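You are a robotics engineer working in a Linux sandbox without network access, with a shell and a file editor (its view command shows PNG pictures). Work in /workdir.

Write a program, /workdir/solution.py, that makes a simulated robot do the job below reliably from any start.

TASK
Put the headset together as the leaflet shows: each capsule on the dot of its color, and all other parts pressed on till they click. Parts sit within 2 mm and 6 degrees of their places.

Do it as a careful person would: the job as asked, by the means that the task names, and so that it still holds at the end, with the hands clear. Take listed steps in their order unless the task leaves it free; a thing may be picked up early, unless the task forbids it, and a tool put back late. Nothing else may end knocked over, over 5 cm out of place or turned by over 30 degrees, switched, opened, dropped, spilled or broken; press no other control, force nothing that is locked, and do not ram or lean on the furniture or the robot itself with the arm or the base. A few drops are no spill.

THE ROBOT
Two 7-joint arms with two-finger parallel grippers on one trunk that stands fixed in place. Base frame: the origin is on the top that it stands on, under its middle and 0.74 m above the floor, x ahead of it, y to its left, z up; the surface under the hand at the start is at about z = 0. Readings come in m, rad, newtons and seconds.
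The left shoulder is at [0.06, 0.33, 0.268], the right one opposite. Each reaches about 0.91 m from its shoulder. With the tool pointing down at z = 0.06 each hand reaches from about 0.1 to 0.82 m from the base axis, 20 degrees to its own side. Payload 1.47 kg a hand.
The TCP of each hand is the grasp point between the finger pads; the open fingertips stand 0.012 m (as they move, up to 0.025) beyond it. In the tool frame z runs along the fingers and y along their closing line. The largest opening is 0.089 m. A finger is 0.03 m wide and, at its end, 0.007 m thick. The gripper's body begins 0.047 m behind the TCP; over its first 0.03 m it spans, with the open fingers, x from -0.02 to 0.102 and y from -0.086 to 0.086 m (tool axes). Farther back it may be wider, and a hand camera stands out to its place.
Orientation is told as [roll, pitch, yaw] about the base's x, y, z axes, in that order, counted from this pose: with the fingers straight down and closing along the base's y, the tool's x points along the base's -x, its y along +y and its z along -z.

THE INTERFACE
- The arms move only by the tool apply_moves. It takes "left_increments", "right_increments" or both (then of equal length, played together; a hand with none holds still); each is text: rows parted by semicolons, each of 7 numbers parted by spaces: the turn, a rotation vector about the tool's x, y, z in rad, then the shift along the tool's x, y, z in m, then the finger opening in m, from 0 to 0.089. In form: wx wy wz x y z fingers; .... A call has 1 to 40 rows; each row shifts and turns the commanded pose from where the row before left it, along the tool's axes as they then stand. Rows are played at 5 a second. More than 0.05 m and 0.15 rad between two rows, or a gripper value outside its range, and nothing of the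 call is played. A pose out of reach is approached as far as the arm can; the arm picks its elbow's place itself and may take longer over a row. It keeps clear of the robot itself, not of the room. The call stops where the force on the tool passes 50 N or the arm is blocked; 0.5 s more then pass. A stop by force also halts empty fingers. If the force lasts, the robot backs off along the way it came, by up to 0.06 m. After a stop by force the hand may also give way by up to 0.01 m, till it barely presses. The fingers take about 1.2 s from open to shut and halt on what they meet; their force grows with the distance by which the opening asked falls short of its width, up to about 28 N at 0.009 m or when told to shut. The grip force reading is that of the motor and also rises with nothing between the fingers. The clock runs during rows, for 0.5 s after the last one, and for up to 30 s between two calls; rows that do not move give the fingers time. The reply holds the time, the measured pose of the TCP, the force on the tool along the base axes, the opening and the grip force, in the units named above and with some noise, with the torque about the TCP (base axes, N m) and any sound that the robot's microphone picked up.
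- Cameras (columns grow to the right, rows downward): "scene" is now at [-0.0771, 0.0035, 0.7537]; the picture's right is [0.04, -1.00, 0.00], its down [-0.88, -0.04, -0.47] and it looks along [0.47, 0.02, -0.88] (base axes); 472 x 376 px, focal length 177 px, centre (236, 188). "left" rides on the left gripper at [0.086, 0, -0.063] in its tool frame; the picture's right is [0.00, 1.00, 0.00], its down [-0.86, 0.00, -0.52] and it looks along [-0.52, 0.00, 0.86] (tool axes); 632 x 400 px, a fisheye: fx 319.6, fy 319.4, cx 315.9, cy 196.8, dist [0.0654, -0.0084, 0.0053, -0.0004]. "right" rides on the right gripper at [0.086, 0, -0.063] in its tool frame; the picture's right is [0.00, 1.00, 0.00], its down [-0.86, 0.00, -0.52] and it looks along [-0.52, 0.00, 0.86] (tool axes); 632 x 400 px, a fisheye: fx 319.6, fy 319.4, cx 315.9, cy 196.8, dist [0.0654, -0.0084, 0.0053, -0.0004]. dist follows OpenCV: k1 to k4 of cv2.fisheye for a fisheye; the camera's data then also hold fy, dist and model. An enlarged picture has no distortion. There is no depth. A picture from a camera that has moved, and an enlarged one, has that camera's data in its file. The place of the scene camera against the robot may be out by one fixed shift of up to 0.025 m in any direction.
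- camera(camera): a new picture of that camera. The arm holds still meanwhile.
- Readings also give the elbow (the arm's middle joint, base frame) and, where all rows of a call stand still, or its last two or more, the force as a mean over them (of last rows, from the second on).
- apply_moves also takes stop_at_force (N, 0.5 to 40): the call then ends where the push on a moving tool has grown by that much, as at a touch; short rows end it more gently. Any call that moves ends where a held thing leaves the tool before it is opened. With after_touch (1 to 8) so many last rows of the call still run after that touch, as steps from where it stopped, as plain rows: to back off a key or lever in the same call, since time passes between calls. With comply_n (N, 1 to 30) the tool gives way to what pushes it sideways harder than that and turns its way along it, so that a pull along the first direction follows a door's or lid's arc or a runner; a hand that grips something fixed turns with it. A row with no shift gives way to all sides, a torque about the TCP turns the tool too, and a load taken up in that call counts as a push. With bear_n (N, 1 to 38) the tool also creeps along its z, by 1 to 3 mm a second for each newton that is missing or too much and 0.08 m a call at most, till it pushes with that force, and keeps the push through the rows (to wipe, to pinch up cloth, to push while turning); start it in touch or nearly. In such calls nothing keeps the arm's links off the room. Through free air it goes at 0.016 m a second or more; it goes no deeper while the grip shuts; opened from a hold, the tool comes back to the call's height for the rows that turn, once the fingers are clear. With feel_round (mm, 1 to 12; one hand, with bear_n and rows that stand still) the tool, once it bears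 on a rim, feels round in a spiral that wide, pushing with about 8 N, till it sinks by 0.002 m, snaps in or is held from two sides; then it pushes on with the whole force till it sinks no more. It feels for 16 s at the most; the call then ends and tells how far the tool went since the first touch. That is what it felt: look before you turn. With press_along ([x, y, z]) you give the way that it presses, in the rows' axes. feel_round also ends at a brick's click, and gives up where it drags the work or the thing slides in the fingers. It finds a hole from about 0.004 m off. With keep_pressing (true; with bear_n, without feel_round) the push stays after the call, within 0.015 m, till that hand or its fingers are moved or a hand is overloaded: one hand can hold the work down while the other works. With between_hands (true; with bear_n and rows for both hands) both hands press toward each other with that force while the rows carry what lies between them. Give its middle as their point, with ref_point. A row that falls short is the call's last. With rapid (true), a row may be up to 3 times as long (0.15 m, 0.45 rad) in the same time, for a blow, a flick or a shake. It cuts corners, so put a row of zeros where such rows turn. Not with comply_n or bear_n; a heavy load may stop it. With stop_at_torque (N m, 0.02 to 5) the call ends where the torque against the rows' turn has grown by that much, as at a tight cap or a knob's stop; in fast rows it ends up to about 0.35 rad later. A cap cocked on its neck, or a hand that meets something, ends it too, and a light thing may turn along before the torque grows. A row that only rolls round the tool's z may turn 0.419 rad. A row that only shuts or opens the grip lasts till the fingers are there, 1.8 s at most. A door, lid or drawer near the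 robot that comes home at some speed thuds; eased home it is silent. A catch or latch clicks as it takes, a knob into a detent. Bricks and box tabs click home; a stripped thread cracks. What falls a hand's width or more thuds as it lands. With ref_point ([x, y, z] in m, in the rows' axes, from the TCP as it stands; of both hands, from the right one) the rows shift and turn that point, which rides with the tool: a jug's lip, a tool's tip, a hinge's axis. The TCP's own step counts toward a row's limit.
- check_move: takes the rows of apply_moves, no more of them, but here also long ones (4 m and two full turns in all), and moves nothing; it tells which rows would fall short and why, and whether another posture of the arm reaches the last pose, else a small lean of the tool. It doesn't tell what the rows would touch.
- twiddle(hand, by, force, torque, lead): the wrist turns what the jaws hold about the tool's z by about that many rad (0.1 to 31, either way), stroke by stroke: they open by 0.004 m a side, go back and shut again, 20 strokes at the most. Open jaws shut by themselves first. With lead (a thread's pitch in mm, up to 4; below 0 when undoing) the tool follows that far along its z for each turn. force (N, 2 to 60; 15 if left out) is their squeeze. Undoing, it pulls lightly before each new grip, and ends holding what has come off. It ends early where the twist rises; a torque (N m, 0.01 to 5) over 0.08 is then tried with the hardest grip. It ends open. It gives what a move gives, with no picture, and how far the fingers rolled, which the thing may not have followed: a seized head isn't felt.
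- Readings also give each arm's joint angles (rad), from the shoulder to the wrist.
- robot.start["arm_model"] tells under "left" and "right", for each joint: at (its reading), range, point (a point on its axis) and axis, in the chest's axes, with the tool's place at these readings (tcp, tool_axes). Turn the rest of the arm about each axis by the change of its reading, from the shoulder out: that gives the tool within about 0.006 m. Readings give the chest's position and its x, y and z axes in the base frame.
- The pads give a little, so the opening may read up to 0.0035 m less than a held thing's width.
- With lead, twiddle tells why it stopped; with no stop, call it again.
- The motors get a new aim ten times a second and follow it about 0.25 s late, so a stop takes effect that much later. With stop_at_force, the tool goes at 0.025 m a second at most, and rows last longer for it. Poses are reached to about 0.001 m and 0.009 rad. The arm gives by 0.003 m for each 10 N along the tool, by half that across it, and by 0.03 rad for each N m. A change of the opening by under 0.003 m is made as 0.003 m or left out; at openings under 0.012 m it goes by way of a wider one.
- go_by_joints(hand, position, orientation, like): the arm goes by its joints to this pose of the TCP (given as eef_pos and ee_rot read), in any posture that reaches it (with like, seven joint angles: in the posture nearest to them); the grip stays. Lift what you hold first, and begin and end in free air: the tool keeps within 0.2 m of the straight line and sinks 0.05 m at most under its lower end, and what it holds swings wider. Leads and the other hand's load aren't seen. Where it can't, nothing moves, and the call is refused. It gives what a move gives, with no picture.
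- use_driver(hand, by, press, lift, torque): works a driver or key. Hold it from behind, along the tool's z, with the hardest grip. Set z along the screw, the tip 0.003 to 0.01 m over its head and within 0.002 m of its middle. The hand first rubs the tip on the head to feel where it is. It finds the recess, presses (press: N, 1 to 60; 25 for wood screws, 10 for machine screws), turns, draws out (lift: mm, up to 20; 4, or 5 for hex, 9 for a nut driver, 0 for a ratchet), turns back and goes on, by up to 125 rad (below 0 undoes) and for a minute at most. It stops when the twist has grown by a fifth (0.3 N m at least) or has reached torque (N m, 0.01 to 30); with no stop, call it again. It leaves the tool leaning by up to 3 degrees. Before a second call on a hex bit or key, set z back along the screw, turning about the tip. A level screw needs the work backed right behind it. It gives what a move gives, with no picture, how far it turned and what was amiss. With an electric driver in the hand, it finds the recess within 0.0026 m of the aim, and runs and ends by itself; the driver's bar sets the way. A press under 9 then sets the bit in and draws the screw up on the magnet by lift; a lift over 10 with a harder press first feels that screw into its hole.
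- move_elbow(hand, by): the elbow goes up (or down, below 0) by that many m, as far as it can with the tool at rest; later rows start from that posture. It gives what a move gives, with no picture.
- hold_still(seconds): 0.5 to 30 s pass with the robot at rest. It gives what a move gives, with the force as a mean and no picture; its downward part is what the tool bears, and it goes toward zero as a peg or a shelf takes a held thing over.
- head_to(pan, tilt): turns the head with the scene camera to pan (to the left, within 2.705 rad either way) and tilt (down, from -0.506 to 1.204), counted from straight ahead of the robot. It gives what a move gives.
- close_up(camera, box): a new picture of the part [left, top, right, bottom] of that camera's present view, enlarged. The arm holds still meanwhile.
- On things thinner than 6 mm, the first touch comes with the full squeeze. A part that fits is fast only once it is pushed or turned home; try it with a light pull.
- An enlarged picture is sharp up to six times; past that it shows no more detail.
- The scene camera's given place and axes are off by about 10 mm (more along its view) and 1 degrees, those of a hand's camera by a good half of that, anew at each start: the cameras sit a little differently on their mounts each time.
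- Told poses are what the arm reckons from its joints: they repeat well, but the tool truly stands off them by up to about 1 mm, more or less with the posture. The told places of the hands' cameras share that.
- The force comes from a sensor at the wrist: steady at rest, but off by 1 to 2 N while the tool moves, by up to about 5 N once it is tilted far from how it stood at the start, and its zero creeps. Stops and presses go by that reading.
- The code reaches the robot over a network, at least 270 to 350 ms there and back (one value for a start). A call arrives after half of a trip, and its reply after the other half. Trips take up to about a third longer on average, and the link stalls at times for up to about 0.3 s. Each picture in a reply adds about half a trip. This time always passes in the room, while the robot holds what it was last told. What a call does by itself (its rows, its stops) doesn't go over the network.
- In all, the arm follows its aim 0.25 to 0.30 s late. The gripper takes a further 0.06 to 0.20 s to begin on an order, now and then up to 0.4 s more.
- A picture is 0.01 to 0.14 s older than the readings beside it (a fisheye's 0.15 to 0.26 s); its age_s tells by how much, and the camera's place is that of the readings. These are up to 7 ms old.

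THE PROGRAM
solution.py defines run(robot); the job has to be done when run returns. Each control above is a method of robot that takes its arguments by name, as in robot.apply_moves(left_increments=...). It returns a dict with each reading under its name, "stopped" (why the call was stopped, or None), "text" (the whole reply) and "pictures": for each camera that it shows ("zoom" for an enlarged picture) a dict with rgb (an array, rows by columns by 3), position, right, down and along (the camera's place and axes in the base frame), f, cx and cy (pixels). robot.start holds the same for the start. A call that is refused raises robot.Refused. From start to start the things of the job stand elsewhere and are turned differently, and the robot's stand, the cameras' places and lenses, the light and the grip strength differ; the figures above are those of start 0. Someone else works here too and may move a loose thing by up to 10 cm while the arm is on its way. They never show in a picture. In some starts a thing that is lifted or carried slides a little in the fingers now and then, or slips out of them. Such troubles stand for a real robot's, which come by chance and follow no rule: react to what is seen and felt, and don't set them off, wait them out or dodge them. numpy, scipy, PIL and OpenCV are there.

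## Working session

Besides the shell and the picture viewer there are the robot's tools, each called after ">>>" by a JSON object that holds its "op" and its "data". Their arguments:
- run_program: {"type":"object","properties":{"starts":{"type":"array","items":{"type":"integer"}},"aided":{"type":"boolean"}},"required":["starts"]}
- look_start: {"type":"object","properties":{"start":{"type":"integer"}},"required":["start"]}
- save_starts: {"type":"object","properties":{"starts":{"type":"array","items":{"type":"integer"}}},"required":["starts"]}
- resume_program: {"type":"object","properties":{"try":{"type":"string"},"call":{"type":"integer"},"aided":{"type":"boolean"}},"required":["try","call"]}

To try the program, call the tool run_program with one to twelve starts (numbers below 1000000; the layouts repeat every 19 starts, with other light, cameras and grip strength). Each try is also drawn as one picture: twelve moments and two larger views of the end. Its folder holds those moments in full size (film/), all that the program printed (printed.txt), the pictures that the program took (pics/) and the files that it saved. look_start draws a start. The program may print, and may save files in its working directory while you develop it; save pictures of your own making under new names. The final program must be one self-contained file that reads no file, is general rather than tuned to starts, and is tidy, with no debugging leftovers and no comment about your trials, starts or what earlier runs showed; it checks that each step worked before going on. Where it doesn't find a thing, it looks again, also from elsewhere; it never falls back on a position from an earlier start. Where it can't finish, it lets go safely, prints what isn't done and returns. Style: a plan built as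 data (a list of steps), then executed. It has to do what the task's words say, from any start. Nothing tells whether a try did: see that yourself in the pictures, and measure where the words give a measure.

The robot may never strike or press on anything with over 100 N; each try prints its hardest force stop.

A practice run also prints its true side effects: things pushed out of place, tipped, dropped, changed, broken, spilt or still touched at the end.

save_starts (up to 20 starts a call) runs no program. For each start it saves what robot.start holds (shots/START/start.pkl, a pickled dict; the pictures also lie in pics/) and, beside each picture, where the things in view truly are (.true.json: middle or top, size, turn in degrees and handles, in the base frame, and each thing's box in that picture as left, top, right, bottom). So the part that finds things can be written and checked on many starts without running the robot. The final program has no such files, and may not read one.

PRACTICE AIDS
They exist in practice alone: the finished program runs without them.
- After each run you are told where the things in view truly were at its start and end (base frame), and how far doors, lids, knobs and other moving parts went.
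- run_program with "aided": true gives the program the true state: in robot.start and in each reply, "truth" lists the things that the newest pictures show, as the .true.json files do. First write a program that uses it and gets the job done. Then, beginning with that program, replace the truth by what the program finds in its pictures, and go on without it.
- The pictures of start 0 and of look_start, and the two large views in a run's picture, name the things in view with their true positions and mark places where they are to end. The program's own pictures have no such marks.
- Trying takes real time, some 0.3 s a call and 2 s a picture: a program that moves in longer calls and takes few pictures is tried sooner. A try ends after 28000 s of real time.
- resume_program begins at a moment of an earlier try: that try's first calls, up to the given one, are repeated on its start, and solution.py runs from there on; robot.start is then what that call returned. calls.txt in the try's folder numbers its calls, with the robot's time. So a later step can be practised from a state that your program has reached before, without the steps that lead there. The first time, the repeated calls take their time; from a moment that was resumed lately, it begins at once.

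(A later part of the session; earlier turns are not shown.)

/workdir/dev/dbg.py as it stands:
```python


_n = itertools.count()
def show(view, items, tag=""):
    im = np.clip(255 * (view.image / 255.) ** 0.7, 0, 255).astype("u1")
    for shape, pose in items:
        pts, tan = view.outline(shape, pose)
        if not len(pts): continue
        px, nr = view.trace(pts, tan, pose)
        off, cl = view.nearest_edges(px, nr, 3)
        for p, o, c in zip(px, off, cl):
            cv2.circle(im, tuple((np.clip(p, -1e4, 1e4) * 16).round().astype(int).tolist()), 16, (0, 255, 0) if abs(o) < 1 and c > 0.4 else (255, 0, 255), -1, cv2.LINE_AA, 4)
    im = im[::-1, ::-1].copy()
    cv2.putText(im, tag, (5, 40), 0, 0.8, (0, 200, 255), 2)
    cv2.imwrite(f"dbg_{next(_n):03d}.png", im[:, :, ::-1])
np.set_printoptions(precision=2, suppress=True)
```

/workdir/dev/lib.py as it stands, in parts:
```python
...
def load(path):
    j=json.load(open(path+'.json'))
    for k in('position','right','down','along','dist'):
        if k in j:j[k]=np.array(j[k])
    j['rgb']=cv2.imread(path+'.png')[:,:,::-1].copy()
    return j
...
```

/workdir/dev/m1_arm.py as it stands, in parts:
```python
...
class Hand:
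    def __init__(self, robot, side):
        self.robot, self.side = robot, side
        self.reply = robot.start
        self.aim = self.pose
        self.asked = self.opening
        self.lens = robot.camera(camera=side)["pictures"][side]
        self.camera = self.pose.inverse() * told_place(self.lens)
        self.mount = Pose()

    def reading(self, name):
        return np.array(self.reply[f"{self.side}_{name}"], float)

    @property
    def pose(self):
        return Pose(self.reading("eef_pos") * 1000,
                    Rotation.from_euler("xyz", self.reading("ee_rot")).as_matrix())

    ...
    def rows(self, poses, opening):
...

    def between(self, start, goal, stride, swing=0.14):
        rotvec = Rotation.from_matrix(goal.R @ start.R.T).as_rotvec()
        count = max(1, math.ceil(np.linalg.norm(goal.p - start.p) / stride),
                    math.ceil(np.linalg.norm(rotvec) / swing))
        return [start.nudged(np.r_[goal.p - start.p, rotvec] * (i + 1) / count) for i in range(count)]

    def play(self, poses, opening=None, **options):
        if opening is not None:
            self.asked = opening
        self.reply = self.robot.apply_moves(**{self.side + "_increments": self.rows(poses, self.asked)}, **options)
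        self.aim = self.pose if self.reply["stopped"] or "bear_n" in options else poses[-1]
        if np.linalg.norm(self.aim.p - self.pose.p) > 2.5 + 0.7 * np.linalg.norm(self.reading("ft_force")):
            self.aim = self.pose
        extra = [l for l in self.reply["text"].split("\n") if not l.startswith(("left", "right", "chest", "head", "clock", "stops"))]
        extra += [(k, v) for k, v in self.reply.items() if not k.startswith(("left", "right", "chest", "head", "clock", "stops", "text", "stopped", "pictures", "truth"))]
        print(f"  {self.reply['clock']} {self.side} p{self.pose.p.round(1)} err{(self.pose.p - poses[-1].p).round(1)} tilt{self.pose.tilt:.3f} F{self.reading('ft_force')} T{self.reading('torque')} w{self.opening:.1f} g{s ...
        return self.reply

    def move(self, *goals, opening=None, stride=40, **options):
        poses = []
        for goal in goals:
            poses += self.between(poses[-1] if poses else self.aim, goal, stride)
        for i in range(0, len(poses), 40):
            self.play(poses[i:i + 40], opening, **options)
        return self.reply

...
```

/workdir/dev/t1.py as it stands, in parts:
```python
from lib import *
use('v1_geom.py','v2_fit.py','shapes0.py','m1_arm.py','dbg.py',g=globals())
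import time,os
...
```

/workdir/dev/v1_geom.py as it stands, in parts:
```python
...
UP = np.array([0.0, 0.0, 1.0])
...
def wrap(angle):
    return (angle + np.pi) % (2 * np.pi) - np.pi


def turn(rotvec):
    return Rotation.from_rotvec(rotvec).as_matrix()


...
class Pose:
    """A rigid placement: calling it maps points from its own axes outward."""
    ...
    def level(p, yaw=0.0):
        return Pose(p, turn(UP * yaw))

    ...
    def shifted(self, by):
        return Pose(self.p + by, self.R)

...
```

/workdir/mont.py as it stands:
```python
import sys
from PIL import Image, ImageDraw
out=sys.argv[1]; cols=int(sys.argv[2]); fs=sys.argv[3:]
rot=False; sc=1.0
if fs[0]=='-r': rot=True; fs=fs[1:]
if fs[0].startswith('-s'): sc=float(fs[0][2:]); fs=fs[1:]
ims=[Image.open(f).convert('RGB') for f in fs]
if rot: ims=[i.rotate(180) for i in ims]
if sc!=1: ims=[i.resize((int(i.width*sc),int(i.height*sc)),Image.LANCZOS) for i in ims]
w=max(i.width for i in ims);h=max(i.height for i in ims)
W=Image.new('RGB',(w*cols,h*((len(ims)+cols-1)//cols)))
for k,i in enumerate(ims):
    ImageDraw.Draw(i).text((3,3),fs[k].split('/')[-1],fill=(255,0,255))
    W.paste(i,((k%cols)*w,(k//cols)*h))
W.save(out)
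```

```bash
cd /workdir; sed 's/\(left\|right\) hand would fall short: //; s/ (1 is at the shoulder)//; s/another posture of the arm reaches the last pose/OTHER/; s/no clear posture reaches the last pose from here/NONE/; s/the arm would meet the robot.s body/BODY/; s/every row is in reach/OK/; s/short by//' runs/011_start0/printed.txt | cut -c1-260 | head -64; python3 -c "
import pickle;d=pickle.load(open('shots/0/start.pkl','rb'));print(d['arm_model']['right']);print(d.keys())"
```

```text
  4.0 left p[330.3 419.7 329.9] err[ 0.3 -0.3 -0.1] tilt0.000 F[0.2 0.1 0.1] T[-0.02  0.02  0.01] w88.9 g0.1 
  6.5 right p[ 329.8 -420.   329.7] err[-0.2  0.  -0.3] tilt0.004 F[-0.2 -0.2 -0.2] T[ 0.02 -0.02  0.  ] w88.9 g0.0 
(160, -242) left -180 row 1, 2, 3, 4 (row 1: BODY;  0.0 m and 0.297 rad; OTHER)
(160, -242) left -120 row 2, 3, 4 (row 2: joint 1, 7 at its end;  0.199 m and 0.314 rad; OTHER)
(160, -242) left -60 row 2, 3, 4 (row 2: joint 1 at its end;  0.118 m and 0.087 rad; NONE; it does with the tool turned by [-0.262, 0.454, 0.0] rad about the base axes)
(160, -242) left 0 OK
(160, -242) left 60 row 3, 4 (row 3: the arm would meet the other arm;  0.029 m and 0.0 rad; NONE; it does with the tool turned by [-0.454, 0.262, 0.0] rad about the base axes)
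(160, -242) left 120 row 3, 4 (row 3: the arm would meet the other arm;  0.032 m and 0.0 rad; NONE; it does with the tool turned by [-0.506, 0.14, 0.0] rad about the base axes)
(160, -242) right -180 row 4 (row 4: joint 2, 4 at its end;  0.077 m and 0.0 rad; OTHER)
(160, -242) right -120 row 4 (row 4: joint 2, 4 at its end;  0.077 m and 0.0 rad; OTHER)
(160, -242) right -60 row 3, 4 (row 3: BODY;  0.032 m and 0.0 rad; NONE; it does with the tool turned by [-0.262, 0.454, 0.0] rad about the base axes)
(160, -242) right 0 row 4 (row 4: joint 2, 4 at its end;  0.077 m and 0.0 rad; OTHER)
(160, -242) right 60 row 3, 4 (row 3: BODY;  0.025 m and 0.0 rad; NONE; it does with the tool turned by [-0.454, 0.262, 0.0] rad about the base axes)
(160, -242) right 120 row 2, 3, 4 (row 2: joint 2, 7 at its end;  0.113 m and 0.541 rad; NONE; it does with the tool turned by [-0.506, 0.14, 0.0] rad about the base axes)
(38, 229) left -180 row 1, 2, 3, 4 (row 1: BODY;  0.0 m and 0.297 rad; NONE)
(38, 229) left -120 row 2, 3, 4 (row 2: joint 2, 7 at its end;  0.116 m and 0.524 rad; NONE)
(38, 229) left -60 row 3, 4 (row 3: BODY;  0.161 m and 0.0 rad; NONE)
(38, 229) left 0 row 3, 4 (row 3: BODY;  0.099 m and 0.0 rad; NONE)
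(38, 229) left 60 row 3, 4 (row 3: BODY;  0.13 m and 0.0 rad; NONE; it does with the tool turned by [0.244, 0.07, 0.0] rad about the base axes)
(38, 229) left 120 row 3, 4 (row 3: BODY;  0.097 m and 0.0 rad; NONE)
(38, 229) right -180 row 3, 4 (row 3: the arm would meet the other arm;  0.1 m and 0.0 rad; NONE)
(38, 229) right -120 row 3, 4 (row 3: the arm would meet the other arm;  0.13 m and 0.0 rad; NONE)
(38, 229) right -60 row 3, 4 (row 3: the arm would meet the other arm;  0.165 m and 0.0 rad; NONE)
(38, 229) right 0 row 3, 4 (row 3: the arm would meet the other arm;  0.13 m and 0.0 rad; NONE)
(38, 229) right 60 row 2, 3, 4 (row 2: joint 1 at its end;  0.103 m and 0.07 rad; NONE; it does with the tool turned by [0.244, 0.07, 0.0] rad about the base axes)
(38, 229) right 120 row 2, 3, 4 (row 2: joint 1, 7 at its end;  0.19 m and 0.314 rad; NONE)
(172, -319) left -180 row 1, 2, 3, 4 (row 1: BODY;  0.0 m and 0.297 rad; NONE; it does with the tool turned by [-0.192, 0.192, 0.0] rad about the base axes)
(172, -319) left -120 row 2, 3, 4 (row 2: joint 1, 7 at its end;  0.247 m and 0.349 rad; NONE)
(172, -319) left -60 row 2, 3, 4 (row 2: the arm would meet the other arm;  0.028 m and 0.017 rad; NONE)
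(172, -319) left 0 row 2, 3, 4 (row 2: the arm would meet the other arm;  0.028 m and 0.0 rad; NONE)
(172, -319) left 60 row 2, 3, 4 (row 2: the arm would meet the other arm;  0.028 m and 0.017 rad; NONE)
(172, -319) left 120 row 2, 3, 4 (row 2: the arm would meet the other arm;  0.028 m and 0.035 rad; NONE)
(172, -319) right -180 row 3, 4 (row 3: BODY;  0.019 m and 0.0 rad; NONE; it does with the tool turned by [0.0, 0.262, 0.0] rad about the base axes)
(172, -319) right -120 row 3, 4 (row 3: BODY;  0.017 m and 0.0 rad; NONE)
(172, -319) right -60 row 3, 4 (row 3: BODY;  0.03 m and 0.0 rad; NONE)
(172, -319) right 0 row 3, 4 (row 3: BODY;  0.075 m and 0.0 rad; NONE)
(172, -319) right 60 row 3, 4 (row 3: joint 2, 7 at its end;  0.039 m and 0.0 rad; NONE)
(172, -319) right 120 row 2, 3, 4 (row 2: BODY;  0.112 m and 0.698 rad; NONE)
(-9, -250) left -180 row 1, 2, 3, 4 (row 1: BODY;  0.0 m and 0.297 rad; NONE)
(-9, -250) left -120 row 2, 3, 4 (row 2: joint 1, 7 at its end;  0.205 m and 0.314 rad; NONE)
(-9, -250) left -60 row 2, 3, 4 (row 2: joint 1 at its end;  0.124 m and 0.087 rad; NONE; it does with the tool turned by [-0.454, -0.262, 0.0] rad about the base axes)
(-9, -250) left 0 row 3, 4 (row 3: the arm would meet the other arm;  0.194 m and 0.0 rad; NONE)
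(-9, -250) left 60 row 3, 4 (row 3: the arm would meet the other arm;  0.215 m and 0.0 rad; NONE)
(-9, -250) left 120 row 3, 4 (row 3: the arm would meet the other arm;  0.205 m and 0.0 rad; NONE)
(-9, -250) right -180 row 3, 4 (row 3: BODY;  0.17 m and 0.0 rad; NONE)
(-9, -250) right -120 row 3, 4 (row 3: BODY;  0.173 m and 0.0 rad; NONE)
(-9, -250) right -60 row 3, 4 (row 3: BODY;  0.201 m and 0.0 rad; NONE; it does with the tool turned by [-0.14, -0.506, 0.0] rad about the base axes)
(-9, -250) right 0 row 3, 4 (row 3: BODY;  0.173 m and 0.0 rad; NONE)
(-9, -250) right 60 row 3, 4 (row 3: BODY;  0.21 m and 0.0 rad; NONE)
(-9, -250) right 120 row 2, 3, 4 (row 2: joint 2, 7 at its end;  0.112 m and 0.559 rad; NONE)
(61, -62) left -180 row 1, 2, 3, 4 (row 1: BODY;  0.0 m and 0.297 rad; NONE)
(61, -62) left -120 row 2, 3, 4 (row 2: joint 1, 2, 7 at its end;  0.119 m and 0.244 rad; NONE)
(61, -62) left -60 row 4 (row 4: BODY;  0.045 m and 0.0 rad; NONE; it does with the tool turned by [0.07, 0.244, 0.0] rad about the base axes)
(61, -62) left 0 row 4 (row 4: BODY;  0.034 m and 0.0 rad; NONE)
(61, -62) left 60 row 4 (row 4: BODY;  0.089 m and 0.0 rad; NONE)
(61, -62) left 120 OK
(61, -62) right -180 row 4 (row 4: BODY;  0.032 m and 0.0 rad; NONE)
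(61, -62) right -120 row 4 (row 4: BODY;  0.09 m and 0.0 rad; NONE)
(61, -62) right -60 row 4 (row 4: BODY;  0.044 m and 0.0 rad; NONE; it does with the tool turned by [0.07, 0.244, 0.0] rad about the base axes)
(61, -62) right 0 row 4 (row 4: BODY;  0.032 m and 0.0 rad; NONE)
(61, -62) right 60 row 4 (row 4: BODY;  0.09 m and 0.0 rad; NONE)
(61, -62) right 120 row 2, 3 (row 2: joint 2, 7 at its end;  0.104 m and 0.297 rad; OTHER)
(13, 121) left -180 row 1, 2, 3, 4 (row 1: BODY;  0.0 m and 0.297 rad; OTHER)
(13, 121) left -120 row 2, 3 (row 2: joint 2, 7 at its end;  0.114 m and 0.367 rad; OTHER)
{'at': [1.45456, -0.35325, -0.91612, 2.18131, -0.2995, 1.1966, -2.45952], 'range': [[-3.05433, 3.05433], [-2.02458, 2.05949], [-3.05433, 3.05433], [-0.05236, 3.15905], [-3.05433, 3.05433], [-1.65806, 3.10669], [-3.05433, 3.05433]], 'point': [[0.06, -0.33, 0.0], [0.06, -0.33, 0.0], [0.0482, -0.4307, 0.2749], [0.0931, -0.4057, 0.286], [0.3761, -0.2055, 0.2298], [0.3761, -0.2055, 0.2298], [0.4351, -0.1576, 0.1329]], 'axis': [[0.0, 0.0, 1.0], [-0.9933, 0.116, 0.0], [-0.0401, -0.3437, 0.9382], [-0.5185, 0.8098, 0.2745], [0.7228, 0.5866, -0.3653], [-0.6302, 0.7764, -0.0002], [0.0004, 0.0, -1.0]], 'slides': [False, False, False, False, False, False, False], 'tcp': [0.4352, -0.1576, -0.0169], 'tool_axes': [[-1.0, 0.0003, -0.0004], [0.0003, 1.0, 0.0], [0.0004, 0.0, -1.0]]}
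dict_keys(['stopped', 'text', 'clock', 'left_eef_pos', 'left_ee_rot', 'left_ft_force', 'left_torque', 'left_width', 'left_gripper_force', 'left_joint angles', 'left_elbow', 'right_eef_pos', 'right_ee_rot', 'right_ft_force', 'right_torque', 'right_width', 'right_gripper_force', 'right_joint angles', 'right_elbow', 'chest position', 'chest axes', 'head pan, tilt', 'pictures', 'arm_model'])
```

```bash
cd /workdir; python3 -c "
import pickle,numpy as np
d=pickle.load(open('shots/0/start.pkl','rb'));print(d['arm_model']['left'])
for s in range(19):
    d=pickle.load(open(f'shots/{s}/start.pkl','rb'));print(s,d['left_eef_pos'],d['left_ee_rot'],d['left_joint angles'],d['right_eef_pos'],d['right_ee_rot'],d['right_joint angles'], d['arm_model']['left']['point'][0],d['arm_model']['right']['point'][0],d['chest position'])
"; grep -n "joints allow" -r runs/004_start0/printed.txt | head -3; head -c 1500 runs/004_start0/printed.txt; python3 mont.py /tmp/m.png 2 -s1.6 runs/010_start0/film/10* runs/010_start0/film/11* runs/011_start0/film/00* runs/011_start0/film/11*
```

```text
{'at': [0.66672, -0.3187, -0.2707, 2.24222, -0.08988, 1.20829, -2.70107], 'range': [[-3.05433, 3.05433], [-2.02458, 2.05949], [-3.05433, 3.05433], [-0.05236, 3.15905], [-3.05433, 3.05433], [-1.65806, 3.10669], [-3.05433, 3.05433]], 'point': [[0.06, 0.33, 0.0], [0.06, 0.33, 0.0], [-0.0121, 0.3868, 0.2783], [0.0343, 0.3681, 0.2941], [0.3516, 0.226, 0.2449], [0.3516, 0.226, 0.2449], [0.4204, 0.1936, 0.1479]], 'axis': [[0.0, 0.0, -1.0], [0.6184, 0.7858, 0.0], [0.2462, -0.1937, -0.9497], [0.3963, 0.9143, -0.0838], [-0.8456, 0.3991, 0.3545], [0.4269, 0.9043, 0.0002], [-0.0002, -0.0001, 1.0]], 'slides': [False, False, False, False, False, False, False], 'tcp': [0.4204, 0.1936, -0.0019], 'tool_axes': [[-1.0, 0.0004,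 -0.0002], [0.0004, 1.0, 0.0001], [0.0002, 0.0001, -1.0]]}
0 [0.4206, 0.1936, 0.2661] [0.0, 0.0, 0.0] [0.667, -0.319, -0.271, 2.243, -0.091, 1.208, -2.702] [0.435, -0.1578, 0.2509] [0.0, 0.0, 0.0] [1.454, -0.353, -0.916, 2.182, -0.3, 1.197, -2.459] [0.06, 0.33, 0.0] [0.06, -0.33, 0.0] [-0.0001, -0.0, 0.268]
1 [0.3968, 0.5334, 0.3258] [-0.001, 0.002, 0.0] [-1.03, -0.319, 0.412, 2.054, 0.127, 1.386, 2.482] [0.3876, 0.0575, 0.2979] [0.0, 0.002, 0.005] [0.787, 0.098, 0.087, 1.723, -0.007, 1.321, -2.272] [0.06, 0.33, 0.0] [0.06, -0.33, 0.0] [0.0002, -0.0001, 0.2678]
2 [0.4483, 0.2987, 0.2773] [0.0, 0.0, -0.002] [0.937, -0.417, -0.733, 2.194, -0.286, 1.278, -2.81] [0.4565, -0.0775, 0.275] [-0.002, 0.0, 0.0] [0.475, -0.023, 0.093, 1.932, 0.0, 1.234, -2.574] [0.06, 0.33, 0.0] [0.06, -0.33, 0.0] [0.0, 0.0, 0.2679]
3 [0.4578, 0.0675, 0.2563] [0.0, 0.0, -0.002] [0.459, 0.005, 0.126, 1.953, 0.0, 1.183, -2.559] [0.4132, -0.2627, 0.3438] [0.0, 0.002, -0.001] [1.531, -0.819, -0.869, 2.056, -0.593, 1.67, -2.356] [0.06, 0.33, 0.0] [0.06, -0.33, 0.0] [-0.0, 0.0, 0.2679]
4 [0.3743, 0.1124, 0.3195] [-0.004, 0.004, 0.002] [1.061, -0.358, -0.382, 2.107, -0.129, 1.37, -2.412] [0.3958, -0.2397, 0.3194] [0.0, 0.0, -0.002] [1.316, -0.691, -0.757, 2.182, -0.456, 1.508, -2.423] [0.06, 0.33, 0.0] [0.06, -0.33, 0.0] [-0.0001, 0.0001, 0.2681]
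5 [0.462, -0.0191, 0.2415] [0.0, 0.0, -0.002] [0.574, 0.202, 0.154, 1.754, -0.033, 1.189, -2.405] [0.4378, -0.4703, 0.3375] [-0.002, -0.002, 0.0] [-1.239, -0.368, 0.731, 1.99, 0.244, 1.435, 2.564] [0.06, 0.33, 0.0] [0.06, -0.33, 0.0] [-0.0002, -0.0002, 0.268]
6 [0.4256, 0.1835, 0.2832] [0.0, 0.0, 0.0] [0.679, -0.295, -0.264, 2.173, -0.08, 1.255, -2.69] [0.3813, -0.0898, 0.3089] [0.0, 0.0, 0.0] [0.801, -0.267, -0.14, 2.082, -0.038, 1.325, -2.464] [0.06, 0.33, 0.0] [0.06, -0.33, 0.0] [-0.0, -0.0, 0.2679]
7 [0.4343, 0.161, 0.2873] [0.0, 0.0, 0.0] [0.691, -0.236, -0.241, 2.11, -0.059, 1.262, -2.665] [0.4324, -0.2384, 0.2467] [0.0, 0.0, -0.002] [1.436, -0.623, -0.991, 2.264, -0.532, 1.293, -2.436] [0.06, 0.33, 0.0] [0.06, -0.33, 0.0] [0.0001, 0.0002, 0.2678]
8 [0.4533, 0.2149, 0.2813] [0.0, 0.0, 0.0] [1.319, -0.393, -0.892, 2.117, -0.314, 1.293, -2.585] [0.3744, -0.116, 0.3025] [-0.001, 0.002, 0.0] [0.949, -0.351, -0.3, 2.161, -0.105, 1.319, -2.449] [0.06, 0.33, 0.0] [0.06, -0.33, 0.0] [-0.0001, -0.0002, 0.2681]
9 [0.4625, -0.0149, 0.2623] [0.0, 0.0, 0.0] [0.527, 0.187, 0.201, 1.717, -0.038, 1.241, -2.405] [0.3865, -0.4642, 0.2959] [0.002, 0.0, 0.0] [-1.042, -0.508, 0.524, 2.253, 0.253, 1.346, 2.51] [0.06, 0.33, 0.0] [0.06, -0.33, 0.0] [0.0, -0.0001, 0.2679]
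10 [0.4449, 0.1267, 0.2472] [0.002, 0.002, -0.004] [0.703, -0.127, -0.208, 2.122, -0.03, 1.147, -2.634] [0.3918, -0.2466, 0.319] [0.0, -0.002, -0.002] [1.3, -0.717, -0.747, 2.197, -0.464, 1.518, -2.424] [0.06, 0.33, 0.0] [0.06, -0.33, 0.0] [0.0002, -0.0, 0.268]
11 [0.2822, 0.6633, 0.2584] [0.0, 0.0, 0.0] [-0.609, -0.265, -0.34, 2.213, -0.094, 1.182, 2.241] [0.3901, -0.0348, 0.3274] [0.0, 0.0, 0.0] [0.646, -0.126, 0.077, 1.894, 0.01, 1.374, -2.421] [0.06, 0.33, 0.0] [0.06, -0.33, 0.0] [-0.0001, 0.0001, 0.2682]
12 [0.2925, 0.4394, 0.2637] [-0.003, -0.002, 0.002] [-1.004, -0.871, 0.407, 2.571, 0.316, 1.407, 2.358] [0.4627, 0.0091, 0.2996] [0.002, 0.0, 0.002] [0.541, 0.164, 0.175, 1.637, -0.028, 1.342, -2.423] [0.06, 0.33, 0.0] [0.06, -0.33, 0.0] [0.0, -0.0002, 0.2679]
13 [0.4445, 0.1296, 0.2813] [0.0, 0.002, 0.0] [0.874, -0.159, -0.368, 2.047, -0.059, 1.244, -2.611] [0.4222, -0.1918, 0.265] [0.002, 0.0, -0.003] [1.412, -0.508, -0.881, 2.222, -0.401, 1.283, -2.421] [0.06, 0.33, 0.0] [0.06, -0.33, 0.0] [-0.0, 0.0001, 0.268]
14 [0.3494, 0.1755, 0.3369] [0.0, 0.0, -0.003] [1.079, -0.578, -0.429, 2.199, -0.23, 1.48, -2.41] [0.4294, -0.1732, 0.2532] [0.0, 0.0, -0.002] [1.442, -0.424, -0.909, 2.21, -0.353, 1.222, -2.438] [0.06, 0.33, 0.0] [0.06, -0.33, 0.0] [0.0002, -0.0, 0.268]
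15 [0.3384, 0.1964, 0.3465] [0.0, 0.0, -0.003] [0.887, -0.611, -0.307, 2.218, -0.176, 1.513, -2.501] [0.4536, -0.0911, 0.2807] [0.0, 0.0, 0.0] [0.449, -0.059, 0.094, 1.955, 0.005, 1.244, -2.601] [0.06, 0.33, 0.0] [0.06, -0.33, 0.0] [-0.0, -0.0001, 0.268]
16 [0.368, 0.134, 0.3185] [0.0, 0.0, 0.0] [1.07, -0.429, -0.407, 2.161, -0.168, 1.382, -2.414] [0.4213, -0.1919, 0.2904] [0.0, -0.002, -0.002] [1.41, -0.517, -0.85, 2.161, -0.391, 1.356, -2.424] [0.06, 0.33, 0.0] [0.06, -0.33, 0.0] [0.0001, 0.0002, 0.268]
17 [0.3848, 0.0732, 0.2852] [0.002, 0.0, 0.0] [0.693, -0.215, -0.021, 2.103, -0.005, 1.255, -2.468] [0.3846, -0.2574, 0.3162] [0.0, -0.002, -0.002] [1.278, -0.761, -0.737, 2.227, -0.483, 1.532, -2.424] [0.06, 0.33, 0.0] [0.06, -0.33, 0.0] [0.0, -0.0001, 0.268]
18 [0.4615, -0.0421, 0.2513] [-0.004, -0.002, 0.002] [0.691, 0.244, 0.065, 1.67, -0.016, 1.225, -2.382] [0.3364, -0.4676, 0.3474] [0.0, 0.0, -0.002] [-0.965, -0.623, 0.351, 2.213, 0.202, 1.522, 2.456] [0.06, 0.33, 0.0] [0.06, -0.33, 0.0] [0.0002, 0.0001, 0.2681]
right goal [ 0.35 -0.35  0.3 ] got [0.35, -0.3496, 0.3003] [0.002, -0.004, -0.002] None [0.1, 0.1, 0.1] 0.0889 [6.283, -1.396]
left goal [0.4361 0.019  0.2066] got [0.4359, 0.0188, 0.2061] [0.002, 0.545, -0.004] None [0.1, 0.2, -0.2] 0.0889 [0.349, -6.109]
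zoom [187, 69, 443, 325] 2.25 times; it has an f, cx and cy of its own (632, 632, 3)
left goal [0.3661 0.075  0.1066] got [0.3661, 0.0748, 0.1067] [-0.005, 0.539, 0.0] None [0.1, 0.2, 0.2] 0.0889 [0.349, -6.283]
zoom [245, 124, 389, 268] 4.26 times; it has an f, cx and cy of its own (632, 632, 3)
zoom [104, 161, 202, 259] 5.02 times; it has an f, cx and cy of its own (632, 632, 3)
left goal [0.3128 0.075  0.1047] got [0.3124, 0.075, 0.1052] [0.0, 0.002, 0.0] None [0.3, 0.1, 0.0] 0.0889 [0.698, -6.109]
zoom [240, 121, 391, 272] 4.06 times; it has an f, cx and cy of its own (632, 632, 3)
left goal [0.2448 0.075  0.0928] got [0.2446, 0.075, 0.0924] [0.004, -0.551, 0.0] None [0.3, 0.1, 0.0] 0.0889 [1.92, -2.618]
zoom [246, 128, 383, 265] 4.49 times; it has an f, cx and cy of its own (632, 632, 3)
left goal [0.2959 0.1498 0.0928] got [0.2965, 0.1502, 0.0931] [0.0, -0.552, -1.197] None [0.1, -0.1, 0.5] 0.0889 [0.524, -5.411]
zoom [245, 127, 382, 264] 4.49 times; it has an f, cx and cy of its own (632, 632, 3)
left goal [0.35 0.2  0.15] got [0.35, 0.1996, 0.1498] [-0.002, 0.0, -0.002] None [0.2, 0.0, 0.0] 0.0889 [3.316, -3.84]
left goal [0.2961 0.237  0.1106] got [0.2961, 0.2369, 0.1111] [0.0, 0.541, -0.004] None [0.2, 0.2, 0.1] 0
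```

View /tmp/m.png

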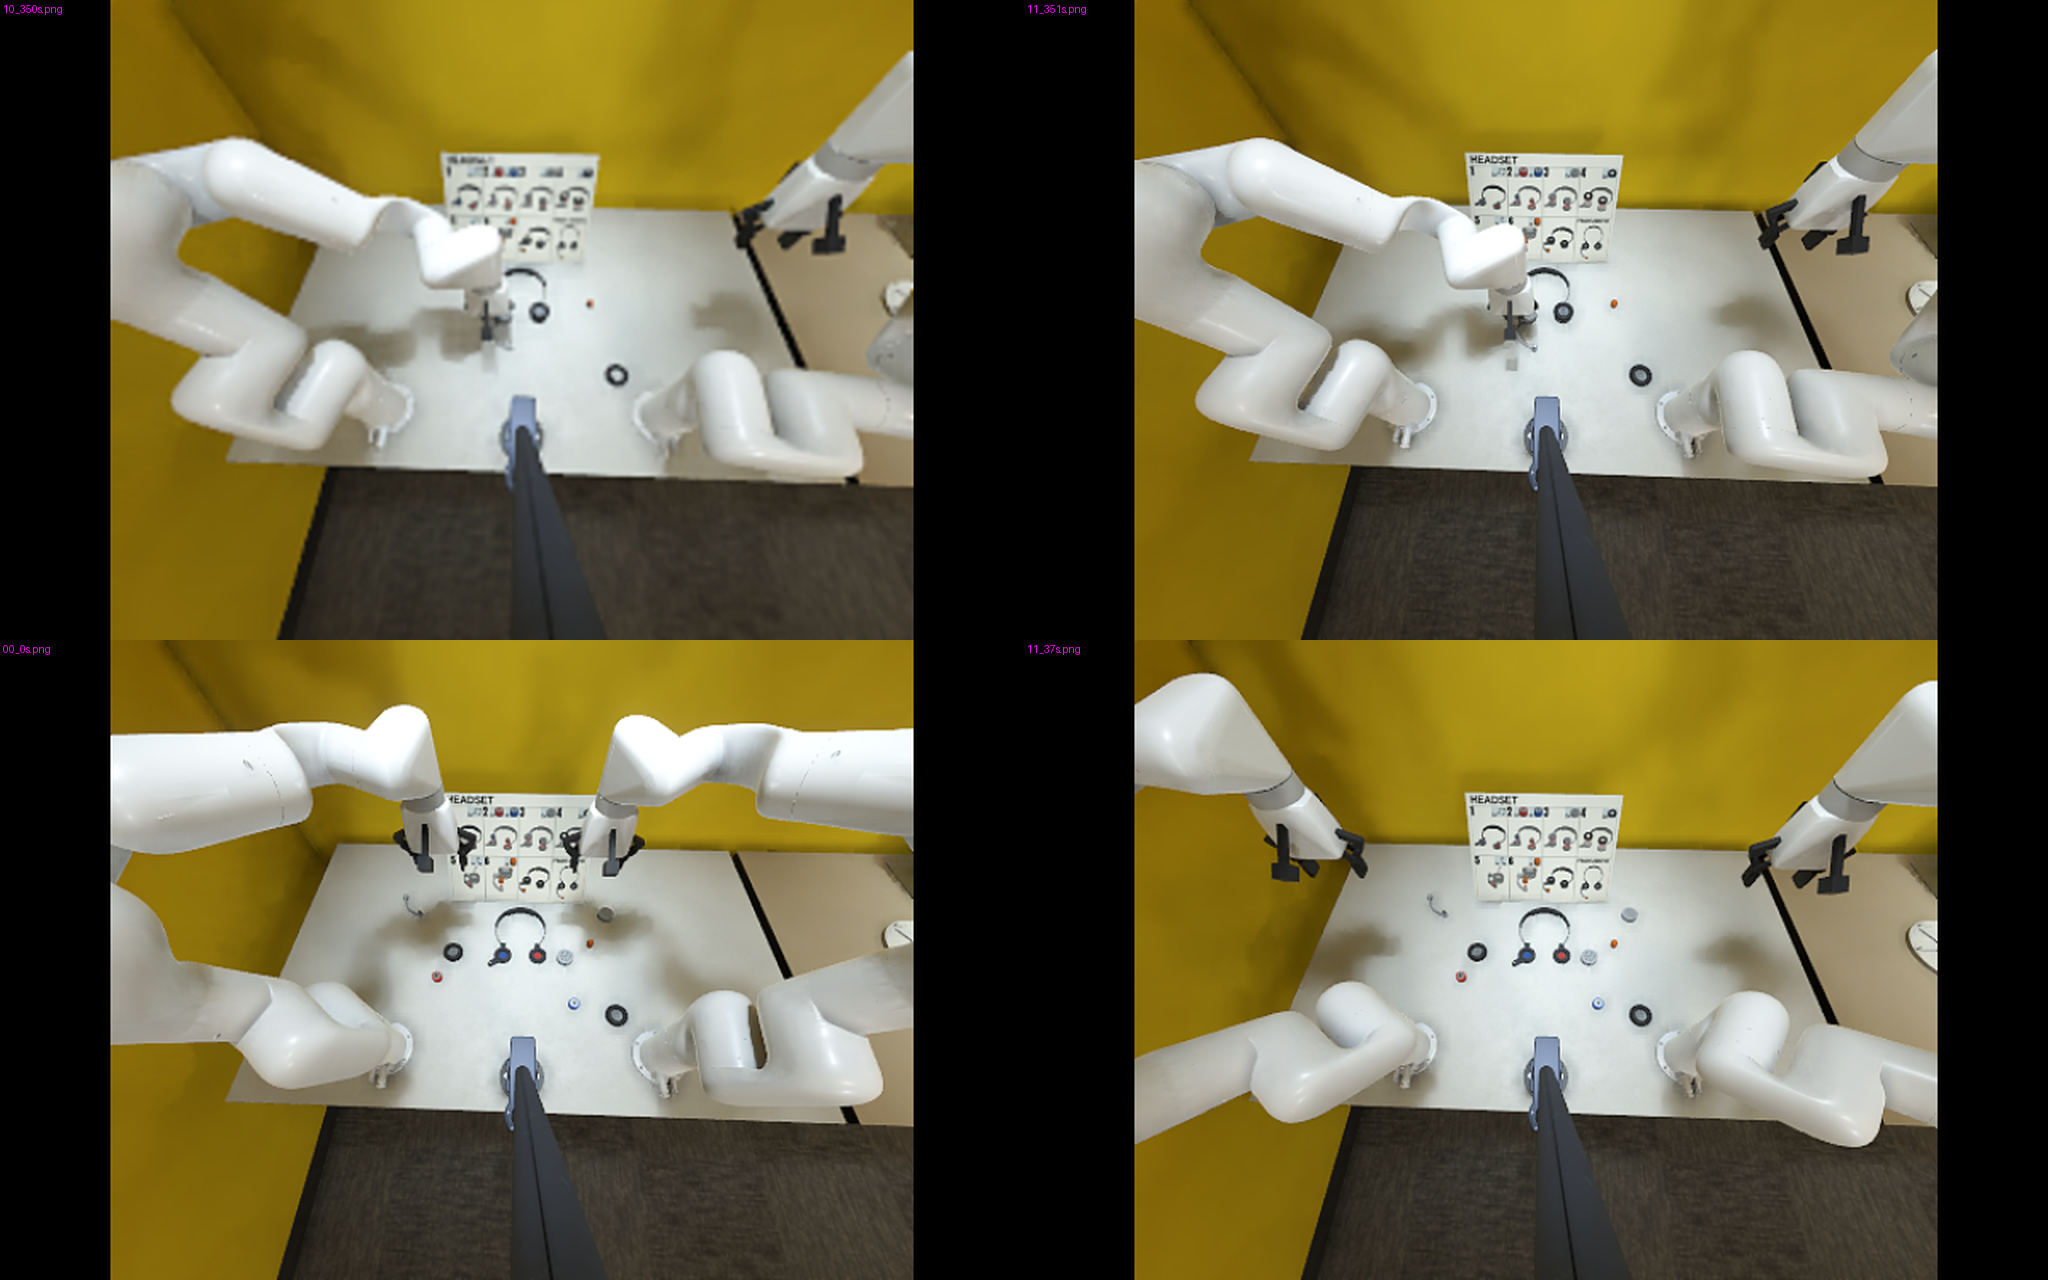

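```bash
cd /workdir; python3 mont.py /tmp/m.png 5 -s0.85 $(for i in $(seq 0 18); do echo shots/$i/pics/000_scene.png; done)
```

```text
(no output)
```

View /tmp/m.png

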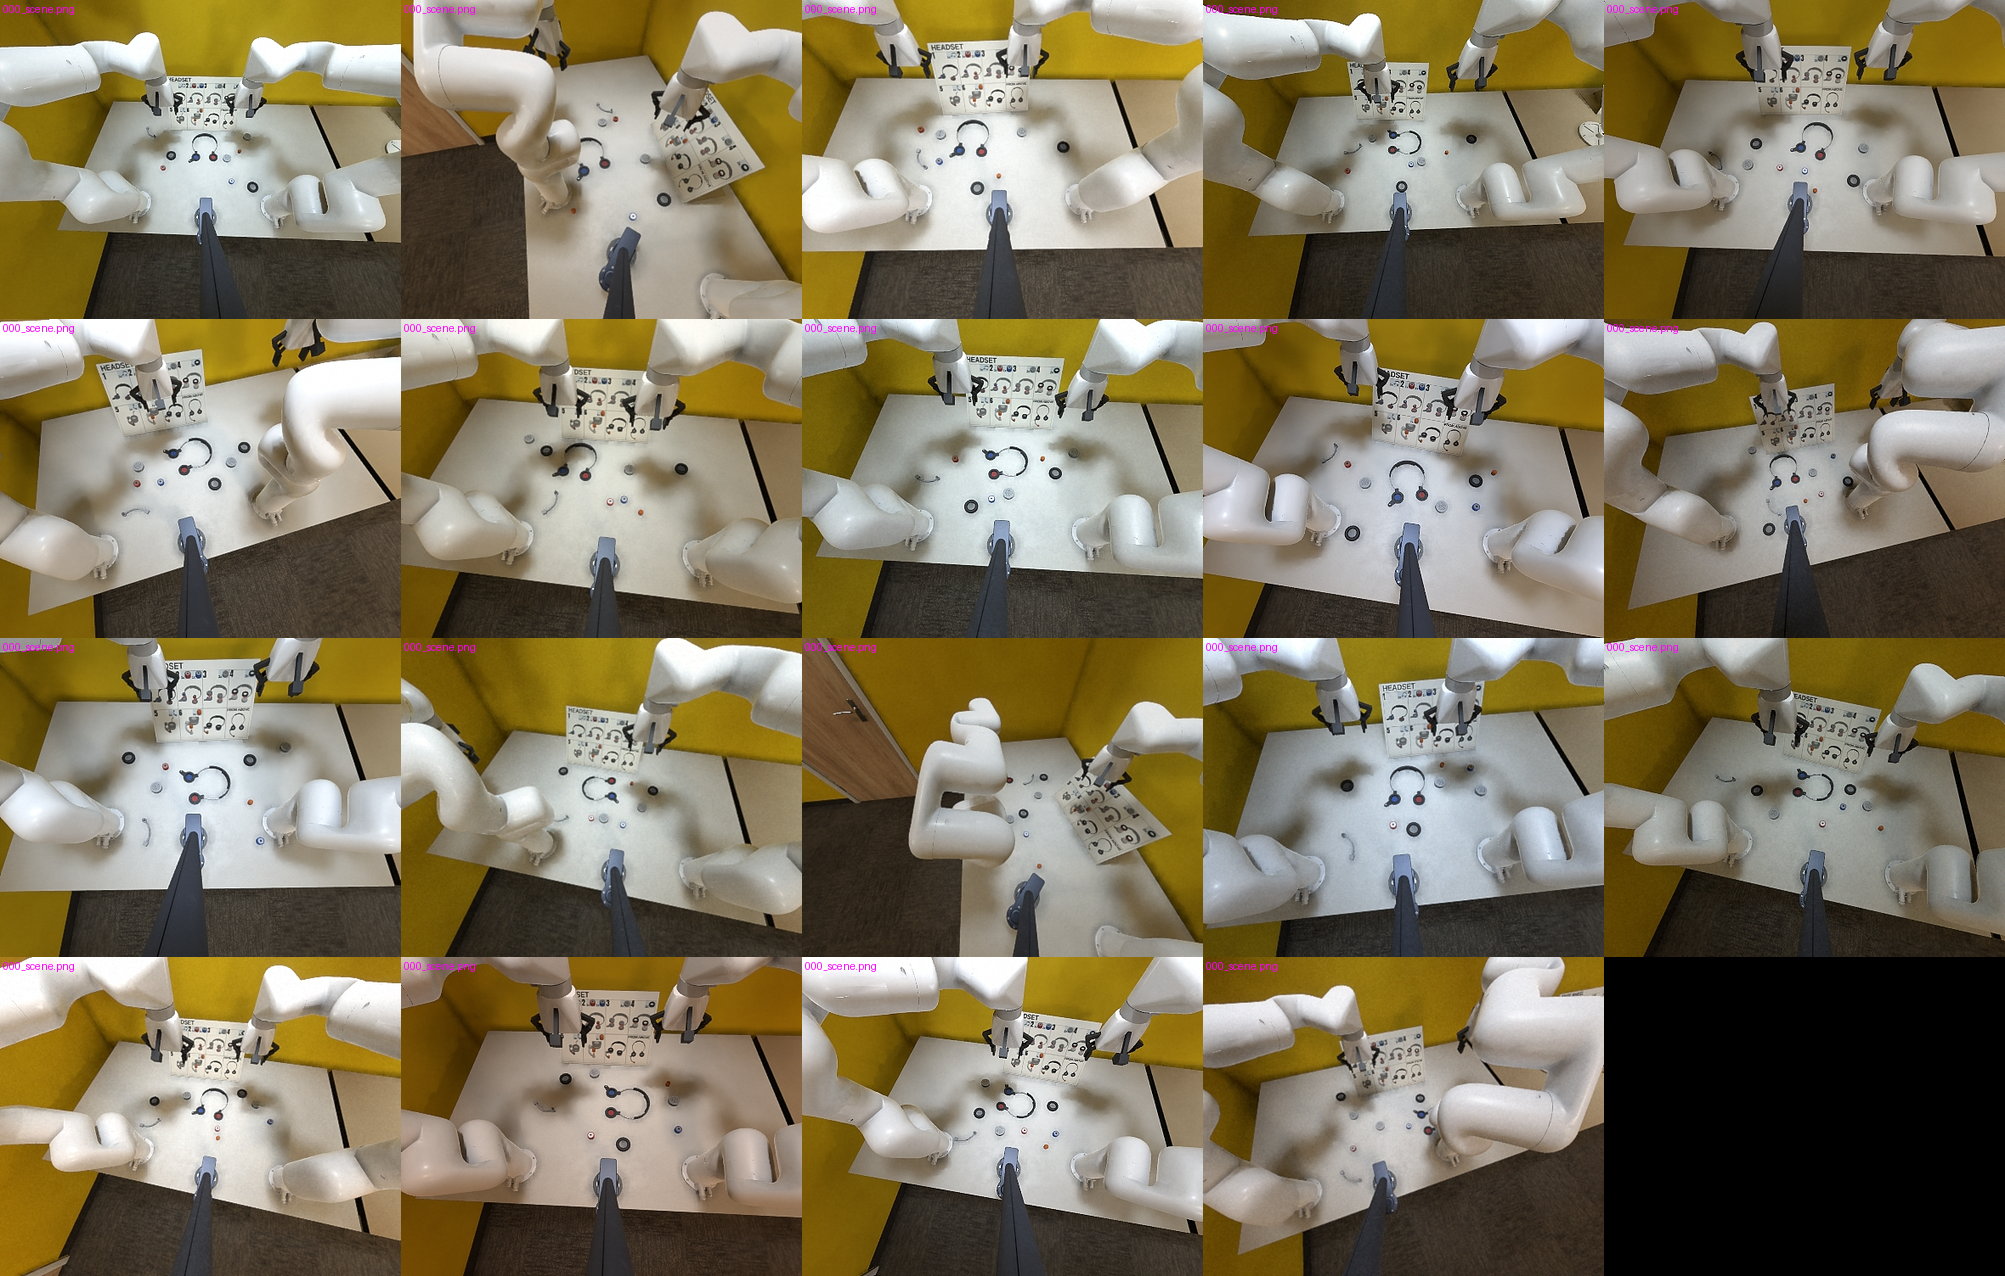

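```bash
cd /workdir/dev
python3 - <<'E'
s=open('m1_arm.py').read()
i=s.index("    def between(");j=s.index("    def play(")
s=s[:i]+'''    def bearing(self, point):
        return math.atan2(*(point[:2] - self.base)[::-1])

    def twist(self, pose):
        """How far the wrist is wound at a pose; 0, its middle, has the camera facing the arm's base."""
        return wrap(pose.yaw - self.bearing(pose.p) - np.pi)

    def route(self, goals, stride=45):
        """Row poses through the goals, turning the way that keeps the wrist within its range."""
        joint = self.reading("joint angles")[6] * self.wrist_sense
        at, poses = self.aim, []
        wound = joint + wrap(self.twist(at) - joint)
        for goal in goals:
            swing = self.bearing(goal.p) - self.bearing(at.p)
            spin = wrap(goal.yaw - at.yaw)
            if abs(wound + spin - swing) > max(np.pi + 0.2, abs(wound) + 0.2):
                spin = self.twist(goal) - wound + swing
            wound += spin - swing
            leans = [Rotation.from_matrix(turn(-UP * pose.yaw) @ pose.R).as_rotvec() for pose in (at, goal)]
            count = max(1, math.ceil(np.linalg.norm(goal.p - at.p) / stride),
                        math.ceil(math.hypot(spin, np.linalg.norm(leans[1] - leans[0])) / 0.14))
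            for share in np.arange(1, count + 1) / count:
                poses.append(Pose(at.p + share * (goal.p - at.p), turn(UP * (at.yaw + share * spin))
                                  @ turn(leans[0] + share * (leans[1] - leans[0]))))
            at = goal
        return poses

    def check(self, *goals, opening=70):
        poses = self.route(goals)
        poses = poses[::-1][::math.ceil(len(poses) / 40)][::-1]
        return self.robot.check_move(**{self.side + "_increments": self.rows(poses, opening)})["text"]

'''+s[j:]
s=s.replace('''        poses = []
        for goal in goals:
            poses += self.between(poses[-1] if poses else self.aim, goal, stride)
''','''        poses = self.route(goals, stride)
''').replace('''        self.mount = Pose()
''','''        self.mount = Pose()
        model = robot.start.get("arm_model", {}).get(side, {"point": [[0.06, 0.33 if side == "left" else -0.33]], "axis": [[0, 0, 1 if side == "left" else -1]]})
        self.base = np.array(model["point"][0][:2]) * 1000
        self.wrist_sense = -np.sign(model["axis"][0][2]) if len(model["axis"]) > 1 else model["axis"][0][2]
''').replace('''{self.reading('gripper_force')}"''','''{self.reading('gripper_force')} q{self.reading('joint angles')}"''')
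open('m1_arm.py','w').write(s)
E
cat > x4.py <<'E'


def run(robot):
    import pickle
    L, R = Hand(robot, "left"), Hand(robot, "right")
    def at(h, p): return Pose.level(p, h.bearing(np.array(p, float)) + np.pi)
    out = {}
    for h, o, s in ((L, R, 1), (R, L, -1)):
        o.move(o.aim.shifted([0, 0, 330 - o.aim.p[2]]), at(o, [430, -600 * s, 330]))
        h.move(h.aim.shifted([0, 0, 330 - h.aim.p[2]]), at(h, [330, 200 * s, 330]), at(h, [330, 200 * s, 150]))
        for xy in [(38, 229), (28, 213), (-9, 250), (111, 231), (145, 229), (160, 242), (172, 319), (189, 399), (196, 303), (118, 220), (30, 186), (73, 141), (13, 121), (61, 62), (210, 334), (230, 330), (260, 330), (171, 188),
                   (160, -242), (111, -231), (110, -73), (130, -159), (234, -341), (196, -246), (61, -62)]:
            if s < 0 and xy not in [(38, 229), (172, 319), (160, 242), (-9, 250)]: continue
            p = np.array([xy[0], xy[1] * s, 31.0])
            for lean in (0, -15, -30, 15, 30):
                line = ""
                for twist in range(-150, 180, 30):
                    g = Pose(p, turn(UP * (h.bearing(p) + np.pi + np.radians(twist))) @ turn([0, np.radians(lean), 0]))
                    hover = (g * Pose([0, 0, 45])).shifted(UP * 10)
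                    t = h.check(hover.shifted(UP * 30), hover, g)
                    out[h.side, xy, lean, twist] = t
                    line += "#" if "every row" in t else "o" if "another posture" in t else "."
                print(h.side, xy, round(np.linalg.norm(p[:2] - h.base)), lean, line)
    pickle.dump(out, open("reach.pkl", "wb"))
E
cat v1_geom.py v2_fit.py shapes0.py m1_arm.py dbg.py x4.py > ../solution.py
```

```text
(no output)
```

>>> {"op": "run_program", "data": {"starts": [0]}}

```text
start 0: the program ran to its end; ended at 605 s after 1601 calls; force stops 0; side effects: none; picture: runs/012_start0/film.png
truly, at the start (base frame, m): headset frame middle [0.395, 0.019, 0.009], turned -89.0 degrees; blue speaker capsule middle [0.187, -0.134, 0.009], turned 113.0 degrees; red speaker capsule middle [0.255, 0.237, 0.009], turned 66.0 degrees; speaker grille middle [0.327, -0.118, 0.008], turned 78.0 degrees; ear cushion middle [0.335, 0.202, 0.008], turned -130.0 degrees; speaker grille middle [0.48, -0.251, 0.008], turned -62.0 degrees; ear cushion middle [0.16, -0.242, 0.008], turned -151.0 degrees; microphone boom middle [0.5, 0.349, 0.012], turned -83.0 degrees; foam windscreen middle [0.373, -0.193, 0.012], turned 4.0 degrees; headset leaflet middle [0.622, 0.022, 0.133], turned -90.0 degrees
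truly, at the end (base frame, m): headset frame middle [0.395, 0.019, 0.009], turned -89.0 degrees; blue speaker capsule middle [0.187, -0.134, 0.009], turned 113.0 degrees; red speaker capsule middle [0.255, 0.237, 0.009], turned 66.0 degrees; speaker grille middle [0.327, -0.118, 0.008], turned 78.0 degrees; ear cushion middle [0.335, 0.202, 0.008], turned -130.0 degrees; speaker grille middle [0.48, -0.251, 0.008], turned -62.0 degrees; ear cushion middle [0.16, -0.242, 0.008], turned -151.0 degrees; microphone boom middle [0.5, 0.349, 0.012], turned -83.0 degrees; foam windscreen middle [0.373, -0.193, 0.012], turned 4.0 degrees; headset leaflet middle [0.622, 0.022, 0.133], turned -90.0 degrees
eft (260, 330) 200 30 ###o...o###
left (171, 188) 180 0 #######oooo
left (171, 188) 180 -15 oo#######o.
left (171, 188) 180 -30 .o#######o.
left (171, 188) 180 15 ###ooooo###
left (171, 188) 180 30 ###o...o###
left (160, -242) 581 0 ........###
left (160, -242) 581 -15 ........###
left (160, -242) 581 -30 ........###
left (160, -242) 581 15 ..#..#.....
left (160, -242) 581 30 ..####.....
left (111, -231) 563 0 ...........
left (111, -231) 563 -15 .........##
left (111, -231) 563 -30 .........##
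left (111, -231) 563 15 ...........
left (111, -231) 563 30 ...#.......
left (110, -73) 406 0 ###########
left (110, -73) 406 -15 ..#########
left (110, -73) 406 -30 ..##.######
left (110, -73) 406 15 ###########
left (110, -73) 406 30 #######.##.
left (130, -159) 494 0 ###########
left (130, -159) 494 -15 ##o..######
left (130, -159) 494 -30 ##....#####
left (130, -159) 494 15 ########o..
left (130, -159) 494 30 ########...
left (234, -341) 693 0 #..########
left (234, -341) 693 -15 #.......###
left (234, -341) 693 -30 o.......###
left (234, -341) 693 15 ..#####....
left (234, -341) 693 30 ..###.o....
left (196, -246) 592 0 .#..##.####
left (196, -246) 592 -15 .#..#.#####
left (196, -246) 592 -30 ......o####
left (196, -246) 592 15 ######.#..#
left (196, -246) 592 30 o#####.....
left (61, -62) 392 0 ......##...
left (61, -62) 392 -15 ......##...
left (61, -62) 392 -30 ......##...
left (61, -62) 392 15 ...........
left (61, -62) 392 30 ##.........
  519.2 left p[430.8 599.3 330.3] err[ 0.8 -0.7  0.3] tilt0.003 F[-0.3 -0.2  0.3] T[ 0.03 -0.04  0.  ] w88.9 g0.0 q[-0.29 -0.08 -0.32  1.83 -0.03  1.39  0.02] 
  523.5 right p[ 329.4 -199.8  149.9] err[-0.6  0.2 -0.1] tilt0.002 F[-0.2  0.   0. ] T[ 0.01 -0.02  0.02] w88.9 g0.0 q[ 0.72 -0.51 -0.27  2.74 -0.17  0.9   0.13] 
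right (38, 229) 103 0 ...........
right (38, 229) 103 -15 .....o.....
right (38, 229) 103 -30 ....##.....
right (38, 229) 103 15 ...........
right (38, 229) 103 30 ...........
right (-9, 250) 106 0 ...........
right (-9, 250) 106 -15 .....o.....
right (-9, 250) 106 -30 ....##.....
right (-9, 250) 106 15 ...........
right (-9, 250) 106 30 ...........
right (160, 242) 133 0 ....ooo....
right (160, 242) 133 -15 ....####...
right (160, 242) 133 -30 ....####...
right (160, 242) 133 15 .o........#
right (160, 242) 133 30 ##.......o#
right (172, 319) 113 0 ...........
right (172, 319) 113 -15 ....o##....
right (172, 319) 113 -30 .....##....
right (172, 319) 113 15 ...........
right (172, 319) 113 30 ...........
```

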